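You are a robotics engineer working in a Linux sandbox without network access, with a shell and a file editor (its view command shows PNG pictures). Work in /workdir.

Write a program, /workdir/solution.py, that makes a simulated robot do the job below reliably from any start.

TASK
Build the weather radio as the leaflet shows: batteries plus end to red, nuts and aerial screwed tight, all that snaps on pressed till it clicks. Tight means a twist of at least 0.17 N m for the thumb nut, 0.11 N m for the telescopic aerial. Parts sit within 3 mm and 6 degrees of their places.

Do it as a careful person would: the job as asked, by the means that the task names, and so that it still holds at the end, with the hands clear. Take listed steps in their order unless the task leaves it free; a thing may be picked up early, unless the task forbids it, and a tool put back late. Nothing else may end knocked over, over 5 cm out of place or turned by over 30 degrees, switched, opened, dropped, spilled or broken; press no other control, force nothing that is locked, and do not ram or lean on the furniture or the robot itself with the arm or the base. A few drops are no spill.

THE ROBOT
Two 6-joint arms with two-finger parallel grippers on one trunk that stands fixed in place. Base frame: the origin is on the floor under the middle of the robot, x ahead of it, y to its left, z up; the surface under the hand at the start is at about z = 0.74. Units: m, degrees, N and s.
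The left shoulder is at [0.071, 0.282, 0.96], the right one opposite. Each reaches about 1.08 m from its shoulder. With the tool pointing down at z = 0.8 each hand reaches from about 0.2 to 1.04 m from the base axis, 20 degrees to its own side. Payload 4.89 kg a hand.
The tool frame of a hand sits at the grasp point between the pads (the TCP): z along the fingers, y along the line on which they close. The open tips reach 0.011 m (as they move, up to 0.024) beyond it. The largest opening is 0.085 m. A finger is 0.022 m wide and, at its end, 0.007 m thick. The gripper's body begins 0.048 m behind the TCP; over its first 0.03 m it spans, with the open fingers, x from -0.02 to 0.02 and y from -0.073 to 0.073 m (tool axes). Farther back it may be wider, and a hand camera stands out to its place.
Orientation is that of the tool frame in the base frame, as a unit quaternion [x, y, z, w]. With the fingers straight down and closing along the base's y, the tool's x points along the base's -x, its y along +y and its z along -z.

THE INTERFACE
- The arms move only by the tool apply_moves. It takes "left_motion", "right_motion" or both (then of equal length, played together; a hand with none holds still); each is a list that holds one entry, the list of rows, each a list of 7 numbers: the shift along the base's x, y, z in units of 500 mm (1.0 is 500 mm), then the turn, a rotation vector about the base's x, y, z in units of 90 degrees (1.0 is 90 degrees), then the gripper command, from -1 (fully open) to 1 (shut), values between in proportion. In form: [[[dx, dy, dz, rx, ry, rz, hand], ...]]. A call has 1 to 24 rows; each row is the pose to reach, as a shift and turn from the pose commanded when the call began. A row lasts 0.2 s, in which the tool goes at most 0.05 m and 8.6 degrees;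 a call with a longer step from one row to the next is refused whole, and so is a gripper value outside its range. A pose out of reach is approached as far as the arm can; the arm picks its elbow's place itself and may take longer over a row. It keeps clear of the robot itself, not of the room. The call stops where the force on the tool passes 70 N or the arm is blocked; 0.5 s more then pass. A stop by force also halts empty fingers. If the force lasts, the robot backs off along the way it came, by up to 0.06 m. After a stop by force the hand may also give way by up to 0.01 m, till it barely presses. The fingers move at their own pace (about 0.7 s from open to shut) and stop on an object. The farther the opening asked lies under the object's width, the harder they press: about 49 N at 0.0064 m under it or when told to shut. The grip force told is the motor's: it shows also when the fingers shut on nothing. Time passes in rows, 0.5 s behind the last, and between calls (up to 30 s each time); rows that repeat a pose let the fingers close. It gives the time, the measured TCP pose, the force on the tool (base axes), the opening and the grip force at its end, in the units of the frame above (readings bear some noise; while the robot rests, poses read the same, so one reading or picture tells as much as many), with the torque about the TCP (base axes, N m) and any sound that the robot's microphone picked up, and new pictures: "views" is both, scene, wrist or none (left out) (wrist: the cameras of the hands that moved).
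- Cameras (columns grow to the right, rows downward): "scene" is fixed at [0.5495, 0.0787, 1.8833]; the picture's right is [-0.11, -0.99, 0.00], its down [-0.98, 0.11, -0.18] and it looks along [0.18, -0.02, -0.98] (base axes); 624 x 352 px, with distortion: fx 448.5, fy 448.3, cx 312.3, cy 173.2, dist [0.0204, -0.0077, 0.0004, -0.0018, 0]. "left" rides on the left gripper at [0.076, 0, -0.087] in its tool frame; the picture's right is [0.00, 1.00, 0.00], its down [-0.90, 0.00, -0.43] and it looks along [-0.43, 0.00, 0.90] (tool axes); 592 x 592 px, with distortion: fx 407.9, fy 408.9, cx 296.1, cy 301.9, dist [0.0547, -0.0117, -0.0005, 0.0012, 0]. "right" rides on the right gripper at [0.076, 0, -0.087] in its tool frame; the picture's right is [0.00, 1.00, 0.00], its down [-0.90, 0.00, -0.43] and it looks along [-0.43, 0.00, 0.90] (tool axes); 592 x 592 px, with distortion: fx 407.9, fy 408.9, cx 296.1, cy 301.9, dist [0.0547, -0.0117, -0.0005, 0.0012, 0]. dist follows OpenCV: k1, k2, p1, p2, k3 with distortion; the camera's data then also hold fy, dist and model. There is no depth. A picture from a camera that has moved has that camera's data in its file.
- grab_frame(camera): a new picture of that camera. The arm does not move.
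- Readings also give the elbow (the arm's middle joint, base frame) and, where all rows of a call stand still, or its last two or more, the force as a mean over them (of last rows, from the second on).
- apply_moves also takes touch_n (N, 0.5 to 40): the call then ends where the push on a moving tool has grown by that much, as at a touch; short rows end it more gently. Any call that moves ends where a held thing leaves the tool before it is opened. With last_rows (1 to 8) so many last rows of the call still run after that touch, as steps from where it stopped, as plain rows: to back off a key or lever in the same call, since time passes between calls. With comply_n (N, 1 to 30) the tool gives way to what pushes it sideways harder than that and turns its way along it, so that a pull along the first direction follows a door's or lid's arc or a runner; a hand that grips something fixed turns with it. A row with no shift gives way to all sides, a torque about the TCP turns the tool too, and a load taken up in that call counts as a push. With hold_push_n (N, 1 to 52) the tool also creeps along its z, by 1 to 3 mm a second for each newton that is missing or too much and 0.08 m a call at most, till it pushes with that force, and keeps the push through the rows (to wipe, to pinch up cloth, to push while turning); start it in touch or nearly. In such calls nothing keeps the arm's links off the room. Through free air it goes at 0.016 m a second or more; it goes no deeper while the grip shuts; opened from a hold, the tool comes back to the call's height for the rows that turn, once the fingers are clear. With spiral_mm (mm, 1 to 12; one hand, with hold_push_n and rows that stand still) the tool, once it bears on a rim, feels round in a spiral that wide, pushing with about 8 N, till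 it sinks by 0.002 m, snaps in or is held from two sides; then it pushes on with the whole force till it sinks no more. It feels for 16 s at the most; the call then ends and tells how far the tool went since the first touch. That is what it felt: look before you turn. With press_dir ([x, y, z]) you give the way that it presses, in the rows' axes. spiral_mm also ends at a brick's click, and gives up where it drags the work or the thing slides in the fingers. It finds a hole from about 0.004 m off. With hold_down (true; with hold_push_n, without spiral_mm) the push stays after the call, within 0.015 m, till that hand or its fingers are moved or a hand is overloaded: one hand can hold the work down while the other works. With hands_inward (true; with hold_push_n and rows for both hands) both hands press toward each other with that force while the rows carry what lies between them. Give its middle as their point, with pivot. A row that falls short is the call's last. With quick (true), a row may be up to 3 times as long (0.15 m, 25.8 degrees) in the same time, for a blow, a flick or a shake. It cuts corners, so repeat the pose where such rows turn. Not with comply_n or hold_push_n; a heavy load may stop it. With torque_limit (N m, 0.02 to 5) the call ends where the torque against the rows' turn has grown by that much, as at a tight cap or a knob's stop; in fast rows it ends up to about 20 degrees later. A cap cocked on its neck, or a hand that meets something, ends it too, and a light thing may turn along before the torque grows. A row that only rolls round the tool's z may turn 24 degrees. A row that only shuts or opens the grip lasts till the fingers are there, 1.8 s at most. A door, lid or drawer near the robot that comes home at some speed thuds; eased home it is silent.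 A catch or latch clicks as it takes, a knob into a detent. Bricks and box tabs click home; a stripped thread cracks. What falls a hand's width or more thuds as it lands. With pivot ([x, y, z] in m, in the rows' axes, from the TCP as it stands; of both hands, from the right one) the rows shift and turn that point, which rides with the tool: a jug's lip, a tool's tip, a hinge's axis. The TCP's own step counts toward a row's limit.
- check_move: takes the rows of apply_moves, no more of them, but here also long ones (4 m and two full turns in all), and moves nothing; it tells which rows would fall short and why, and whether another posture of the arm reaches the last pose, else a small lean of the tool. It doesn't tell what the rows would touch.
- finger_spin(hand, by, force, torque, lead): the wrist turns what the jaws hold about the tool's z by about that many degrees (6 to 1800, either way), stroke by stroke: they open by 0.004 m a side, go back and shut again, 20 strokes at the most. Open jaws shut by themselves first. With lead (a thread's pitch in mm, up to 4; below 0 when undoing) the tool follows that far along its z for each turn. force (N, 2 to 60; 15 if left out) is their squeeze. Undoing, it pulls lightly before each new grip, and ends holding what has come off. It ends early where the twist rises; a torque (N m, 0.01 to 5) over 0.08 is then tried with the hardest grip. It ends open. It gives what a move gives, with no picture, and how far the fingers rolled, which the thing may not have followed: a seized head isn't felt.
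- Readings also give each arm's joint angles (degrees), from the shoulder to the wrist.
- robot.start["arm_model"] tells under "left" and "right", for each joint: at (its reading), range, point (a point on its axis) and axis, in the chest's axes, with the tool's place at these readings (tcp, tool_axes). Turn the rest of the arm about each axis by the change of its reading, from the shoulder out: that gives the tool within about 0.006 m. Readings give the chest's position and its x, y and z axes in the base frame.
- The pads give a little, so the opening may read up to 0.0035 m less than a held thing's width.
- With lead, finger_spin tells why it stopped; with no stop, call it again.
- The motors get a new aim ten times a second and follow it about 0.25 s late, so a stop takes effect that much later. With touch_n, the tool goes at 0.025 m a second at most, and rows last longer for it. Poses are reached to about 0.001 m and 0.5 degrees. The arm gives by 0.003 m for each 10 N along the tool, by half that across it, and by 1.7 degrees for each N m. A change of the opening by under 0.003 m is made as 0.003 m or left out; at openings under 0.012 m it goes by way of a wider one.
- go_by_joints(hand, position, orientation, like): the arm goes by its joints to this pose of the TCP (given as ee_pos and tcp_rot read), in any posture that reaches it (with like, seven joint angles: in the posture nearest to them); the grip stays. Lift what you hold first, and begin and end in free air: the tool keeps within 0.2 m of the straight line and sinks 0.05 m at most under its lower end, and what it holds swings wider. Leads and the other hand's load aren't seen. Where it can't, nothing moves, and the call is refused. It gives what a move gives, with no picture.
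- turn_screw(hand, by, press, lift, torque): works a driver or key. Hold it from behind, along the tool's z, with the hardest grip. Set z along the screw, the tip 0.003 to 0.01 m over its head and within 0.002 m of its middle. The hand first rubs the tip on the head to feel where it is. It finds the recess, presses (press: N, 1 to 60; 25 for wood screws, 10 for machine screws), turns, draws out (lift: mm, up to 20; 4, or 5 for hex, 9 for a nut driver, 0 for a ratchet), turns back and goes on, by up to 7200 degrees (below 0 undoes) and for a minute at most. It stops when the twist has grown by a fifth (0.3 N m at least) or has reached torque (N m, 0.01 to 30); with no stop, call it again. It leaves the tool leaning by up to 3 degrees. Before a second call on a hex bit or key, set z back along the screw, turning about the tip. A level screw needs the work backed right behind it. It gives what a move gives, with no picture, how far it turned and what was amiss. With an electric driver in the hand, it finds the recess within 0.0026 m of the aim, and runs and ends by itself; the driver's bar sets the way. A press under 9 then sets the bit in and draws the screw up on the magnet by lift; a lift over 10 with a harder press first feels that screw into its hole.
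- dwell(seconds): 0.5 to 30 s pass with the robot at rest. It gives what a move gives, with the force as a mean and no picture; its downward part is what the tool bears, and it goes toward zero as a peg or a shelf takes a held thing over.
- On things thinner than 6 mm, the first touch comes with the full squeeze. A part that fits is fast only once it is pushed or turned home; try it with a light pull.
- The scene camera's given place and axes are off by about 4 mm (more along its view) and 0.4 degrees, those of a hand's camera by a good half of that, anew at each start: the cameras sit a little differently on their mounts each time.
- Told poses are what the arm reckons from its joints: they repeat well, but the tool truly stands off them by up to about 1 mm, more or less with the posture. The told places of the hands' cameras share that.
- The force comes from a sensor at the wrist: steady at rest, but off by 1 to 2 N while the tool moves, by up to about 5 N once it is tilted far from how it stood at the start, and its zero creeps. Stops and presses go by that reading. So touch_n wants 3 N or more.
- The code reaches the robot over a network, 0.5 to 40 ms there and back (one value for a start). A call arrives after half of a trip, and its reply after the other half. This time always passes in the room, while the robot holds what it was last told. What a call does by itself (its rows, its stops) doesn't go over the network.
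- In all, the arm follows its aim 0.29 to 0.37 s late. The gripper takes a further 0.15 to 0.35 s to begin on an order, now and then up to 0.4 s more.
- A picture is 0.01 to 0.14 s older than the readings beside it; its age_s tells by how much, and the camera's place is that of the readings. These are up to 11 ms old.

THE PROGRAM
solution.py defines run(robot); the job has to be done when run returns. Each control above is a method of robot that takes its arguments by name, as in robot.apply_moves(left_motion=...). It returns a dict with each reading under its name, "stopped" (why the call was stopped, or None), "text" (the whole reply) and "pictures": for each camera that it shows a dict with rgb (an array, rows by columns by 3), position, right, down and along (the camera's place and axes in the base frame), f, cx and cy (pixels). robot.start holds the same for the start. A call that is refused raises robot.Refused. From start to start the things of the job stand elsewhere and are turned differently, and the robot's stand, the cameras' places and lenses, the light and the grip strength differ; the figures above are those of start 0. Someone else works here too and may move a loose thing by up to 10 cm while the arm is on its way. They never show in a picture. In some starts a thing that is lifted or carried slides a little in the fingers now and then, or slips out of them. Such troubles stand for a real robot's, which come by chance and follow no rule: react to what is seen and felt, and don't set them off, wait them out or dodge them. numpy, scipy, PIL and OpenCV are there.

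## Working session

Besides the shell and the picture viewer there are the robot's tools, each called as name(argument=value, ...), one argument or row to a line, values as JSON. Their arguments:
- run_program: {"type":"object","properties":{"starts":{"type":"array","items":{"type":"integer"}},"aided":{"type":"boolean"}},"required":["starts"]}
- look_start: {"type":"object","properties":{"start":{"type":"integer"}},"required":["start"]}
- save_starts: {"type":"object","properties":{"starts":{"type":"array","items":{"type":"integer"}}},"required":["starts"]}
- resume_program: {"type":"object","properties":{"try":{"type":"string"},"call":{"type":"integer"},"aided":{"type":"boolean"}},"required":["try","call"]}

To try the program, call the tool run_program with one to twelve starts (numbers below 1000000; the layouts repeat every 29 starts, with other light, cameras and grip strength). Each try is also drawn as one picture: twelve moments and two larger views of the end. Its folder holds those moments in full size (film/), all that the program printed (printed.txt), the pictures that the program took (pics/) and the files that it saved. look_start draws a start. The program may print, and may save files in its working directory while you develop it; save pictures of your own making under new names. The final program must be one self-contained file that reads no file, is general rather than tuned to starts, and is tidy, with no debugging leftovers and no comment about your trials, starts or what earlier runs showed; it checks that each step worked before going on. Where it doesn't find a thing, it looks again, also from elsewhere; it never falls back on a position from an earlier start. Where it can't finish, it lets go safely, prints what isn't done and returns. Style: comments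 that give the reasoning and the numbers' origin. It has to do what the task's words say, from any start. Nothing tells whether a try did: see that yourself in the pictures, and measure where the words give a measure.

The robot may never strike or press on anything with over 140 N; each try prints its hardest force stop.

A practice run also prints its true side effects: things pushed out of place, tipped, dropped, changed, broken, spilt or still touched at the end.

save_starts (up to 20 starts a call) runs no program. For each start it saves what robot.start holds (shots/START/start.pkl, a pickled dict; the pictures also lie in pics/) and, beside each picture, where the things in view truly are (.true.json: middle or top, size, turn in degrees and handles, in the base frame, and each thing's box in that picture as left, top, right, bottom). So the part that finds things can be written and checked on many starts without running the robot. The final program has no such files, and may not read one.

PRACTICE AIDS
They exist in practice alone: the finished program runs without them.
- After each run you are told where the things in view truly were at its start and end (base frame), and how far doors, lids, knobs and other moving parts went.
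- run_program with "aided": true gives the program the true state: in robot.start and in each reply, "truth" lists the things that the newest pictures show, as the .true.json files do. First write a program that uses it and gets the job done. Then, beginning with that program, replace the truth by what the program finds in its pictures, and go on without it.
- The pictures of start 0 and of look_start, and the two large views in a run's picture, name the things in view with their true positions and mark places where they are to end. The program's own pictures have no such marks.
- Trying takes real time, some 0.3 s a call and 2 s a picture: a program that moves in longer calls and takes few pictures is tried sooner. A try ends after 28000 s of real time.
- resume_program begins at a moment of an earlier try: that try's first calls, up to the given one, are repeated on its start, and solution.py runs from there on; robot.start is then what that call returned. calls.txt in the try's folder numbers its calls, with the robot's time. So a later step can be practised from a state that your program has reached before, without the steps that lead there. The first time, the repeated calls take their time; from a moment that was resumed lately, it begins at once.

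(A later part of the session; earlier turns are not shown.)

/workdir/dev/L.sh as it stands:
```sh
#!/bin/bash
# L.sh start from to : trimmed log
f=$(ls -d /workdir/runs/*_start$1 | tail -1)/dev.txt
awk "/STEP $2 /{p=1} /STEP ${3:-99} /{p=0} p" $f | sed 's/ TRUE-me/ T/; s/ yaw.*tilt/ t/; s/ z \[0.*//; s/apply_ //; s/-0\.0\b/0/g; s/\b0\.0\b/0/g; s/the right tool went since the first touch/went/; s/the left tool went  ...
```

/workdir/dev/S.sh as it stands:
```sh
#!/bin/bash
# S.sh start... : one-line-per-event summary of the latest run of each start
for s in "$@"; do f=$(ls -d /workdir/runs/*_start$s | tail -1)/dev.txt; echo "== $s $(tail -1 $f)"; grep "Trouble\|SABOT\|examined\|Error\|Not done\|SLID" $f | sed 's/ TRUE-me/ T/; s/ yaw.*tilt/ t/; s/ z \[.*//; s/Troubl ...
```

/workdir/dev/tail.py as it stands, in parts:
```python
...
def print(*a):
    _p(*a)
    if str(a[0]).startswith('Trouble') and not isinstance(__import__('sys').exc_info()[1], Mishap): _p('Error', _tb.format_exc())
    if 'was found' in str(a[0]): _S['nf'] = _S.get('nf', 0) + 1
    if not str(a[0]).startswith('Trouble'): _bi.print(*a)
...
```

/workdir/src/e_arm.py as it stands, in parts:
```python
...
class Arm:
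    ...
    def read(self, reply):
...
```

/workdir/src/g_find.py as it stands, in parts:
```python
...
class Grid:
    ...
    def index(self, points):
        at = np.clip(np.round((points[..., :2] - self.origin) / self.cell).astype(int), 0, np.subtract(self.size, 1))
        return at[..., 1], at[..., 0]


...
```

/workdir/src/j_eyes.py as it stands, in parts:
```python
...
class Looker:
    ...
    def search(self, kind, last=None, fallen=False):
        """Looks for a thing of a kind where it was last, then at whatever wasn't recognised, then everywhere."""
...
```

run_program(
  starts=[166,169,170,171,172,173,174,175],
  aided=true,
)

```text
start 166: the program ran to its end; ended at 603 s after 268 calls; force stops 0; side effects: none; picture: runs/028_start166/film.png
truly, at the start (base frame, m): radio chassis middle [0.802, -0.001, 0.769], turned -89.0 degrees; loudspeaker middle [0.806, -0.408, 0.756], turned 104.0 degrees; dynamo middle [0.646, 0.051, 0.766], turned 66.0 degrees; tuner board middle [0.668, 0.399, 0.76], turned -1.0 degrees; radio panel middle [0.92, 0.311, 0.754], turned -91.0 degrees; ferrite rod middle [0.661, -0.399, 0.748], turned -9.0 degrees; radio battery middle [0.944, -0.072, 0.753], turned -70.0 degrees; radio battery middle [0.99, -0.186, 0.753], turned 96.0 degrees; radio battery middle [0.755, -0.232, 0.753], turned -142.0 degrees; battery lid middle [1.0, -0.32, 0.752], turned -121.0 degrees; thumb nut middle [0.955, 0.019, 0.748], turned -150.0 degrees; thumb nut middle [0.724, -0.354, 0.748], turned -155.0 degrees; telescopic aerial middle [0.631, -0.306, 0.815], turned -105.0 degrees; small knob middle [1.009, 0.063, 0.749], turned 74.0 degrees; small knob middle [0.729, 0.301, 0.749], turned -78.0 degrees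; tuning knob middle [0.76, 0.191, 0.749], turned -23.0 degrees
truly, at the end (base frame, m): radio chassis middle [0.802, -0.001, 0.769], turned -89.0 degrees; loudspeaker middle [0.824, 0.089, 0.762], turned -158.0 degrees; dynamo middle [0.837, -0.02, 0.772], turned 91.0 degrees; tuner board middle [0.755, 0.046, 0.778], turned -89.0 degrees; radio panel middle [0.92, 0.311, 0.754], turned -91.0 degrees; ferrite rod middle [0.861, 0.07, 0.754], turned 73.0 degrees; radio battery middle [0.944, -0.072, 0.753], turned -70.0 degrees; radio battery middle [0.99, -0.186, 0.753], turned 96.0 degrees; radio battery middle [0.755, -0.232, 0.753], turned -142.0 degrees; battery lid middle [1.0, -0.32, 0.752], turned -121.0 degrees; thumb nut middle [0.955, 0.019, 0.748], turned -150.0 degrees; thumb nut middle [0.724, -0.354, 0.748], turned -155.0 degrees; telescopic aerial middle [0.631, -0.306, 0.815], turned -105.0 degrees; small knob middle [1.009, 0.063, 0.749], turned 74.0 degrees; small knob middle [0.729, 0.301, 0.749], turned -78.0 degrees; tuning knob middle [0.76, 0.191, 0.749], turned -23.0 degrees
Not done: ['ferrite rod']

start 169: the program ran to its end; ended at 1901 s after 705 calls; force stops 0; side effects: none; picture: runs/028_start169/film.png
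truly, at the start (base frame, m): radio chassis middle [0.815, -0.005, 0.769], turned -90.0 degrees; loudspeaker middle [0.73, -0.424, 0.756], turned -35.0 degrees; dynamo middle [0.816, -0.454, 0.766], turned 59.0 degrees; tuner board middle [0.737, 0.222, 0.76], turned -96.0 degrees; radio panel middle [0.885, 0.297, 0.754], turned -82.0 degrees; ferrite rod middle [0.708, -0.096, 0.748], turned -78.0 degrees; radio battery middle [0.94, 0.04, 0.753], turned -95.0 degrees; radio battery middle [0.848, -0.279, 0.758], turned 1.0 degrees; radio battery middle [0.777, -0.213, 0.753], turned 80.0 degrees; battery lid middle [1.043, -0.316, 0.752], turned 3.0 degrees; thumb nut middle [0.675, 0.253, 0.748], turned 26.0 degrees; thumb nut middle [0.652, -0.431, 0.748], turned -111.0 degrees; telescopic aerial middle [0.667, -0.346, 0.815], turned -103.0 degrees; small knob middle [0.674, 0.141, 0.749], turned -90.0 degrees; small knob middle [0.979, -0.146, 0.749], turned 105.0 degrees; tuning knob middle [0.656, 0.034, 0.749], turned -126.0 degrees
truly, at the end (base frame, m): radio chassis middle [0.812, -0.003, 0.769], turned -92.0 degrees; radio panel middle [0.814, 0.035, 0.796], turned -92.0 degrees; battery lid middle [0.809, -0.104, 0.789], turned 88.0 degrees; thumb nut middle [0.806, 0.12, 0.794], turned -3.0 degrees; thumb nut middle [0.798, -0.047, 0.794], turned -100.0 degrees; telescopic aerial middle [0.879, 0.117, 0.853], turned 151.0 degrees; small knob middle [0.77, 0.093, 0.796], turned -46.0 degrees; small knob middle [0.769, 0.05, 0.796], turned 28.0 degrees; tuning knob middle [0.767, 0.0, 0.796], turned -177.0 degrees; winding crank middle [0.848, -0.035, 0.802], turned -92.0 degrees; lamp dome middle [0.753, -0.046, 0.799], turned 148.0 degrees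; parts rest middle [0.68, -0.289, 0.75], turned -103.0 degrees; check valve middle [0.68, -0.675, 0.751], turned -90.0 degrees; pump knob middle [0.76, -0.58, 0.754], turned -90.0 degrees
Not done: ['bulb']

start 170: the program ran to its end; ended at 2835 s after 1242 calls; force stops 0; side effects: rd aerial on the floor; picture: runs/028_start170/film.png
truly, at the start (base frame, m): radio chassis middle [0.825, 0.094, 0.769], turned 3.0 degrees; loudspeaker middle [0.907, -0.299, 0.756], turned -51.0 degrees; dynamo middle [0.615, 0.053, 0.766], turned -57.0 degrees; tuner board middle [0.724, 0.474, 0.76], turned -15.0 degrees; radio panel middle [0.92, 0.354, 0.754], turned 96.0 degrees; ferrite rod middle [0.689, -0.182, 0.748], turned -91.0 degrees; radio battery middle [0.73, -0.049, 0.753], turned 56.0 degrees; radio battery middle [0.814, -0.286, 0.753], turned 8.0 degrees; radio battery middle [1.031, -0.195, 0.753], turned 162.0 degrees; battery lid middle [0.945, -0.165, 0.752], turned 0.0 degrees; thumb nut middle [0.921, -0.048, 0.748], turned 79.0 degrees; thumb nut middle [0.705, -0.041, 0.748], turned 135.0 degrees; telescopic aerial middle [0.63, -0.263, 0.815], turned -91.0 degrees; small knob middle [0.773, 0.214, 0.749], turned -46.0 degrees; small knob middle [0.626, 0.282, 0.749], turned 159.0 degrees; tuning knob middle [0.641, 0.159, 0.749], turned 103.0 degrees
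truly, at the end (base frame, m): radio chassis middle [0.779, 0.089, 0.769], turned 5.0 degrees; radio panel middle [0.741, 0.085, 0.796], turned 6.0 degrees; battery lid middle [0.88, 0.099, 0.789], turned 5.0 degrees; thumb nut middle [0.825, 0.08, 0.794], turned 132.0 degrees; telescopic aerial middle [0.555, -0.453, 0.007], turned 142.0 degrees; winding crank middle [0.807, 0.127, 0.802], turned 5.0 degrees; lamp dome middle [0.83, 0.035, 0.799], turned 109.0 degrees; check valve middle [0.68, -0.575, 0.751], turned -90.0 degrees; radio leaflet middle [1.134, 0.099, 0.873], turned -89.0 degrees; pump knob middle [0.76, -0.48, 0.754], turned -90.0 degrees; parts rest middle [0.63, -0.205, 0.75], turned -91.0 degrees; gasket middle [0.675, -0.675, 0.757], turned -90.0 degrees
le "solution.py", line 1952, in _search
    if _S.get('nf', 0) >= 2: raise _Quit('gave up searching')
                             ^^^^^^^^^^^^^^^^^^^^^^^^^^^^^^^^
<run_path>._Quit: gave up searching

start 171: the program ran to its end; ended at 815 s after 351 calls; force stops 0; side effects: none; picture: runs/028_start171/film.png
truly, at the start (base frame, m): radio chassis middle [0.81, -0.005, 0.769], turned -88.0 degrees; loudspeaker middle [0.73, -0.2, 0.756], turned -160.0 degrees; dynamo middle [0.802, -0.455, 0.766], turned 154.0 degrees; tuner board middle [0.708, 0.353, 0.76], turned -94.0 degrees; radio panel middle [0.869, 0.326, 0.754], turned -100.0 degrees; ferrite rod middle [0.756, -0.318, 0.748], turned 10.0 degrees; radio battery middle [0.941, 0.011, 0.753], turned -94.0 degrees; radio battery middle [0.811, -0.227, 0.758], turned 99.0 degrees; radio battery middle [0.937, -0.064, 0.753], turned -6.0 degrees; battery lid middle [0.952, -0.256, 0.752], turned -178.0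 degrees; thumb nut middle [0.667, -0.02, 0.748], turned 72.0 degrees; thumb nut middle [0.999, -0.068, 0.748], turned 96.0 degrees; telescopic aerial middle [0.632, -0.285, 0.815], turned -95.0 degrees; small knob middle [0.933, 0.124, 0.749], turned -153.0 degrees; small knob middle [0.683, 0.048, 0.749], turned -54.0 degrees; tuning knob middle [0.687, 0.124, 0.749], turned 156.0 degrees
truly, at the end (base frame, m): radio chassis middle [0.81, -0.005, 0.769], turned -88.0 degrees; loudspeaker middle [0.833, 0.086, 0.762], turned -73.0 degrees; dynamo middle [0.847, -0.024, 0.772], turned -178.0 degrees; radio panel middle [0.797, 0.041, 0.813], turned -88.0 degrees; ferrite rod middle [0.843, 0.031, 0.767], turned 2.0 degrees; radio battery middle [0.857, -0.105, 0.767], turned -88.0 degrees; radio battery middle [0.814, -0.106, 0.767], turned -88.0 degrees; battery lid middle [0.952, -0.256, 0.752], turned -178.0 degrees; thumb nut middle [0.999, -0.068, 0.748], turned 96.0 degrees; telescopic aerial middle [0.632, -0.285, 0.815], turned -95.0 degrees; small knob middle [0.933, 0.124, 0.749], turned -153.0 degrees; small knob middle [0.683, 0.048, 0.749], turned -54.0 degrees; tuning knob middle [0.687, 0.124, 0.749], turned 156.0 degrees; winding crank middle [0.611, 0.197, 0.749], turned -116.0 degrees; alert lamp middle [0.696, -0.276, 0.747], turned -89.0 degrees; lamp dome middle [0.707, 0.213, 0.753], turned 141.0 degrees
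le "solution.py", line 1952, in _search
    if _S.get('nf', 0) >= 2: raise _Quit('gave up searching')
                             ^^^^^^^^^^^^^^^^^^^^^^^^^^^^^^^^
<run_path>._Quit: gave up searching

start 172: the program ran to its end; ended at 241 s after 92 calls; force stops 0; side effects: none; picture: runs/028_start172/film.png
truly, at the start (base frame, m): radio chassis middle [0.849, 0.078, 0.769], turned -179.0 degrees; loudspeaker middle [0.637, -0.006, 0.756], turned -32.0 degrees; dynamo middle [0.848, -0.415, 0.766], turned -88.0 degrees; tuner board middle [0.683, 0.242, 0.76], turned -97.0 degrees; radio panel middle [0.878, 0.315, 0.754], turned -93.0 degrees; ferrite rod middle [0.914, -0.288, 0.748], turned 66.0 degrees; radio battery middle [0.704, -0.215, 0.753], turned -97.0 degrees; radio battery middle [0.981, -0.163, 0.753], turned -84.0 degrees; radio battery middle [0.792, -0.139, 0.754], turned 105.0 degrees; battery lid middle [1.018, -0.297, 0.752], turned 25.0 degrees; thumb nut middle [0.776, -0.36, 0.748], turned -86.0 degrees; thumb nut middle [0.678, -0.147, 0.748], turned 60.0 degrees; telescopic aerial middle [0.631, -0.338, 0.815], turned -86.0 degrees; small knob middle [0.705, -0.046, 0.749], turned -55.0 degrees; small knob middle [0.62, 0.228, 0.749], turned 159.0 degrees; tuning knob middle [0.835, -0.055, 0.749], turned 69.0 degrees
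truly, at the end (base frame, m): radio chassis middle [0.849, 0.078, 0.769], turned -179.0 degrees; loudspeaker middle [0.637, -0.006, 0.756], turned -32.0 degrees; dynamo middle [0.848, -0.415, 0.766], turned -88.0 degrees; tuner board middle [0.683, 0.242, 0.76], turned -97.0 degrees; radio panel middle [0.878, 0.315, 0.754], turned -93.0 degrees; ferrite rod middle [0.914, -0.288, 0.748], turned 66.0 degrees; radio battery middle [0.704, -0.215, 0.753], turned -97.0 degrees; radio battery middle [0.981, -0.163, 0.753], turned -84.0 degrees; radio battery middle [0.792, -0.139, 0.754], turned 105.0 degrees; battery lid middle [1.018, -0.297, 0.752], turned 25.0 degrees; thumb nut middle [0.776, -0.36, 0.748], turned -86.0 degrees; thumb nut middle [0.678, -0.147, 0.748], turned 60.0 degrees; telescopic aerial middle [0.631, -0.338, 0.815], turned -86.0 degrees; small knob middle [0.645, -0.086, 0.749], turned -70.0 degrees; small knob middle [0.62, 0.228, 0.749], turned 159.0 degrees; tuning knob middle [0.702, -0.079, 0.749], turned 59.0 degrees
Not done: ['dynamo']

start 173: the program ran to its end; ended at 508 s after 259 calls; force stops 0; side effects: none; picture: runs/028_start173/film.png
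truly, at the start (base frame, m): radio chassis middle [0.855, 0.051, 0.769], turned -95.0 degrees; loudspeaker middle [1.031, -0.095, 0.756], turned -18.0 degrees; dynamo middle [0.716, -0.1, 0.766], turned 23.0 degrees; tuner board middle [0.851, 0.434, 0.76], turned -9.0 degrees; radio panel middle [0.929, 0.3, 0.754], turned 1.0 degrees; ferrite rod middle [0.665, -0.329, 0.748], turned 4.0 degrees; radio battery middle [0.87, -0.349, 0.753], turned -49.0 degrees; radio battery middle [0.742, -0.348, 0.753], turned -60.0 degrees; radio battery middle [0.812, -0.146, 0.753], turned 93.0 degrees; battery lid middle [1.085, -0.265, 0.752], turned 4.0 degrees; thumb nut middle [1.061, 0.111, 0.748], turned 139.0 degrees; thumb nut middle [0.697, 0.026, 0.748], turned 156.0 degrees; telescopic aerial middle [0.698, -0.278, 0.815], turned -90.0 degrees; small knob middle [0.691, 0.213, 0.749], turned -158.0 degrees; small knob middle [0.769, 0.31, 0.749], turned 138.0 degrees; tuning knob middle [0.641, -0.007, 0.749], turned -131.0 degrees
truly, at the end (base frame, m): radio chassis middle [0.821, 0.048, 0.769], turned -97.0 degrees; loudspeaker middle [0.858, 0.134, 0.762], turned -66.0 degrees; dynamo middle [0.853, 0.024, 0.772], turned -8.0 degrees; tuner board middle [0.782, 0.102, 0.778], turned -98.0 degrees; radio panel middle [0.929, 0.3, 0.754], turned 1.0 degrees; ferrite rod middle [0.858, 0.078, 0.767], turned -7.0 degrees; radio battery middle [0.957, -0.388, 0.765], turned 1.0 degrees; radio battery middle [0.72, -0.315, 0.765], turned -69.0 degrees; radio battery middle [0.765, -0.047, 0.767], turned -98.0 degrees; battery lid middle [1.085, -0.265, 0.752], turned 4.0 degrees; thumb nut middle [1.061, 0.111, 0.748], turned 139.0 degrees; thumb nut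 middle [0.697, 0.026, 0.748], turned 156.0 degrees; telescopic aerial middle [0.698, -0.278, 0.815], turned -90.0 degrees; small knob middle [0.691, 0.213, 0.749], turned -158.0 degrees; small knob middle [0.769, 0.31, 0.749], turned 138.0 degrees; tuning knob middle [0.641, -0.007, 0.749], turned -131.0 degrees
Not done: ['battery']

start 174: the program ran to its end; ended at 2312 s after 1011 calls; force stops 0; side effects: none; picture: runs/028_start174/film.png
truly, at the start (base frame, m): radio chassis middle [0.815, 0.045, 0.769], turned -90.0 degrees; loudspeaker middle [0.684, 0.011, 0.756], turned -25.0 degrees; dynamo middle [0.741, -0.285, 0.766], turned 19.0 degrees; tuner board middle [0.684, 0.426, 0.76], turned 171.0 degrees; radio panel middle [0.875, 0.357, 0.754], turned 72.0 degrees; ferrite rod middle [0.714, -0.365, 0.748], turned 44.0 degrees; radio battery middle [0.953, 0.077, 0.753], turned -106.0 degrees; radio battery middle [0.677, 0.078, 0.753], turned 178.0 degrees; radio battery middle [0.884, -0.364, 0.753], turned 33.0 degrees; battery lid middle [0.945, -0.215, 0.752], turned 0.0 degrees; thumb nut middle [0.616, -0.004, 0.748], turned -154.0 degrees; thumb nut middle [0.734, -0.2, 0.748], turned 36.0 degrees; telescopic aerial middle [0.664, -0.248, 0.815], turned -80.0 degrees; small knob middle [0.954, -0.028, 0.749], turned -105.0 degrees; small knob middle [0.95, 0.171, 0.749], turned -15.0 degrees; tuning knob middle [0.612, 0.112, 0.749], turned 38.0 degrees
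truly, at the end (base frame, m): radio chassis middle [0.816, 0.045, 0.769], turned -90.0 degrees; radio panel middle [0.816, 0.083, 0.796], turned -90.0 degrees; battery lid middle [0.816, -0.057, 0.789], turned -90.0 degrees; thumb nut middle [0.803, 0.0, 0.794], turned -98.0 degrees; thumb nut middle [0.804, 0.167, 0.794], turned 26.0 degrees; telescopic aerial middle [0.877, 0.167, 0.853], turned -72.0 degrees; small knob middle [0.769, 0.097, 0.796], turned -12.0 degrees; small knob middle [0.77, 0.14, 0.796], turned 17.0 degrees; tuning knob middle [0.769, 0.047, 0.796], turned -28.0 degrees; winding crank middle [0.852, 0.014, 0.802], turned -86.0 degrees; lamp dome middle [0.758, 0.0, 0.799], turned 165.0 degrees; check valve middle [0.68, -0.625, 0.751], turned -90.0 degrees; pump knob middle [0.76, -0.53, 0.754], turned -90.0 degrees
Not done: []

start 175: the program ran to its end; ended at 1121 s after 528 calls; force stops 0; side effects: none; picture: runs/028_start175/film.png
truly, at the start (base frame, m): radio chassis middle [0.908, 0.037, 0.769], turned 92.0 degrees; loudspeaker middle [0.726, -0.133, 0.756], turned -87.0 degrees; dynamo middle [0.65, -0.354, 0.766], turned -14.0 degrees; tuner board middle [0.745, 0.282, 0.76], turned -91.0 degrees; radio panel middle [0.903, 0.398, 0.754], turned -10.0 degrees; ferrite rod middle [0.719, 0.108, 0.748], turned 38.0 degrees; radio battery middle [0.779, 0.037, 0.753], turned 88.0 degrees; radio battery middle [0.646, 0.015, 0.753], turned 91.0 degrees; radio battery middle [0.844, -0.393, 0.753], turned 132.0 degrees; battery lid middle [1.027, -0.305, 0.752], turned 143.0 degrees; thumb nut middle [0.677, 0.323, 0.748], turned -12.0 degrees; thumb nut middle [0.787, 0.094, 0.748], turned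 153.0 degrees; telescopic aerial middle [0.64, -0.27, 0.815], turned -88.0 degrees; small knob middle [0.649, 0.122, 0.749], turned 55.0 degrees; small knob middle [0.691, 0.189, 0.749], turned 53.0 degrees; tuning knob middle [0.708, -0.009, 0.749], turned 60.0 degrees
truly, at the end (base frame, m): radio chassis middle [0.81, 0.037, 0.769], turned 85.0 degrees; loudspeaker middle [0.777, -0.05, 0.762], turned -31.0 degrees; dynamo middle [0.777, 0.06, 0.772], turned -5.0 degrees; tuner board middle [0.852, -0.016, 0.778], turned 85.0 degrees; radio panel middle [0.903, 0.398, 0.754], turned -10.0 degrees; ferrite rod middle [0.774, 0.006, 0.767], turned -5.0 degrees; radio battery middle [0.82, 0.138, 0.767], turned 85.0 degrees; radio battery middle [0.863, 0.134, 0.767], turned 85.0 degrees; radio battery middle [0.777, 0.136, 0.777], turned 86.0 degrees; battery lid middle [1.027, -0.305, 0.752], turned 143.0 degrees; thumb nut middle [0.677, 0.323, 0.748], turned -12.0 degrees; thumb nut middle [0.73, 0.419, 0.748], turned 122.0 degrees; telescopic aerial middle [0.64, -0.27, 0.815], turned -88.0 degrees; small knob middle [0.649, 0.122, 0.749], turned 55.0 degrees; small knob middle [0.691, 0.189, 0.749], turned 53.0 degrees; tuning knob middle [0.66, -0.071, 0.749], turned 46.0 degrees
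le "solution.py", line 1952, in _search
    if _S.get('nf', 0) >= 2: raise _Quit('gave up searching')
                             ^^^^^^^^^^^^^^^^^^^^^^^^^^^^^^^^
<run_path>._Quit: gave up searching
```

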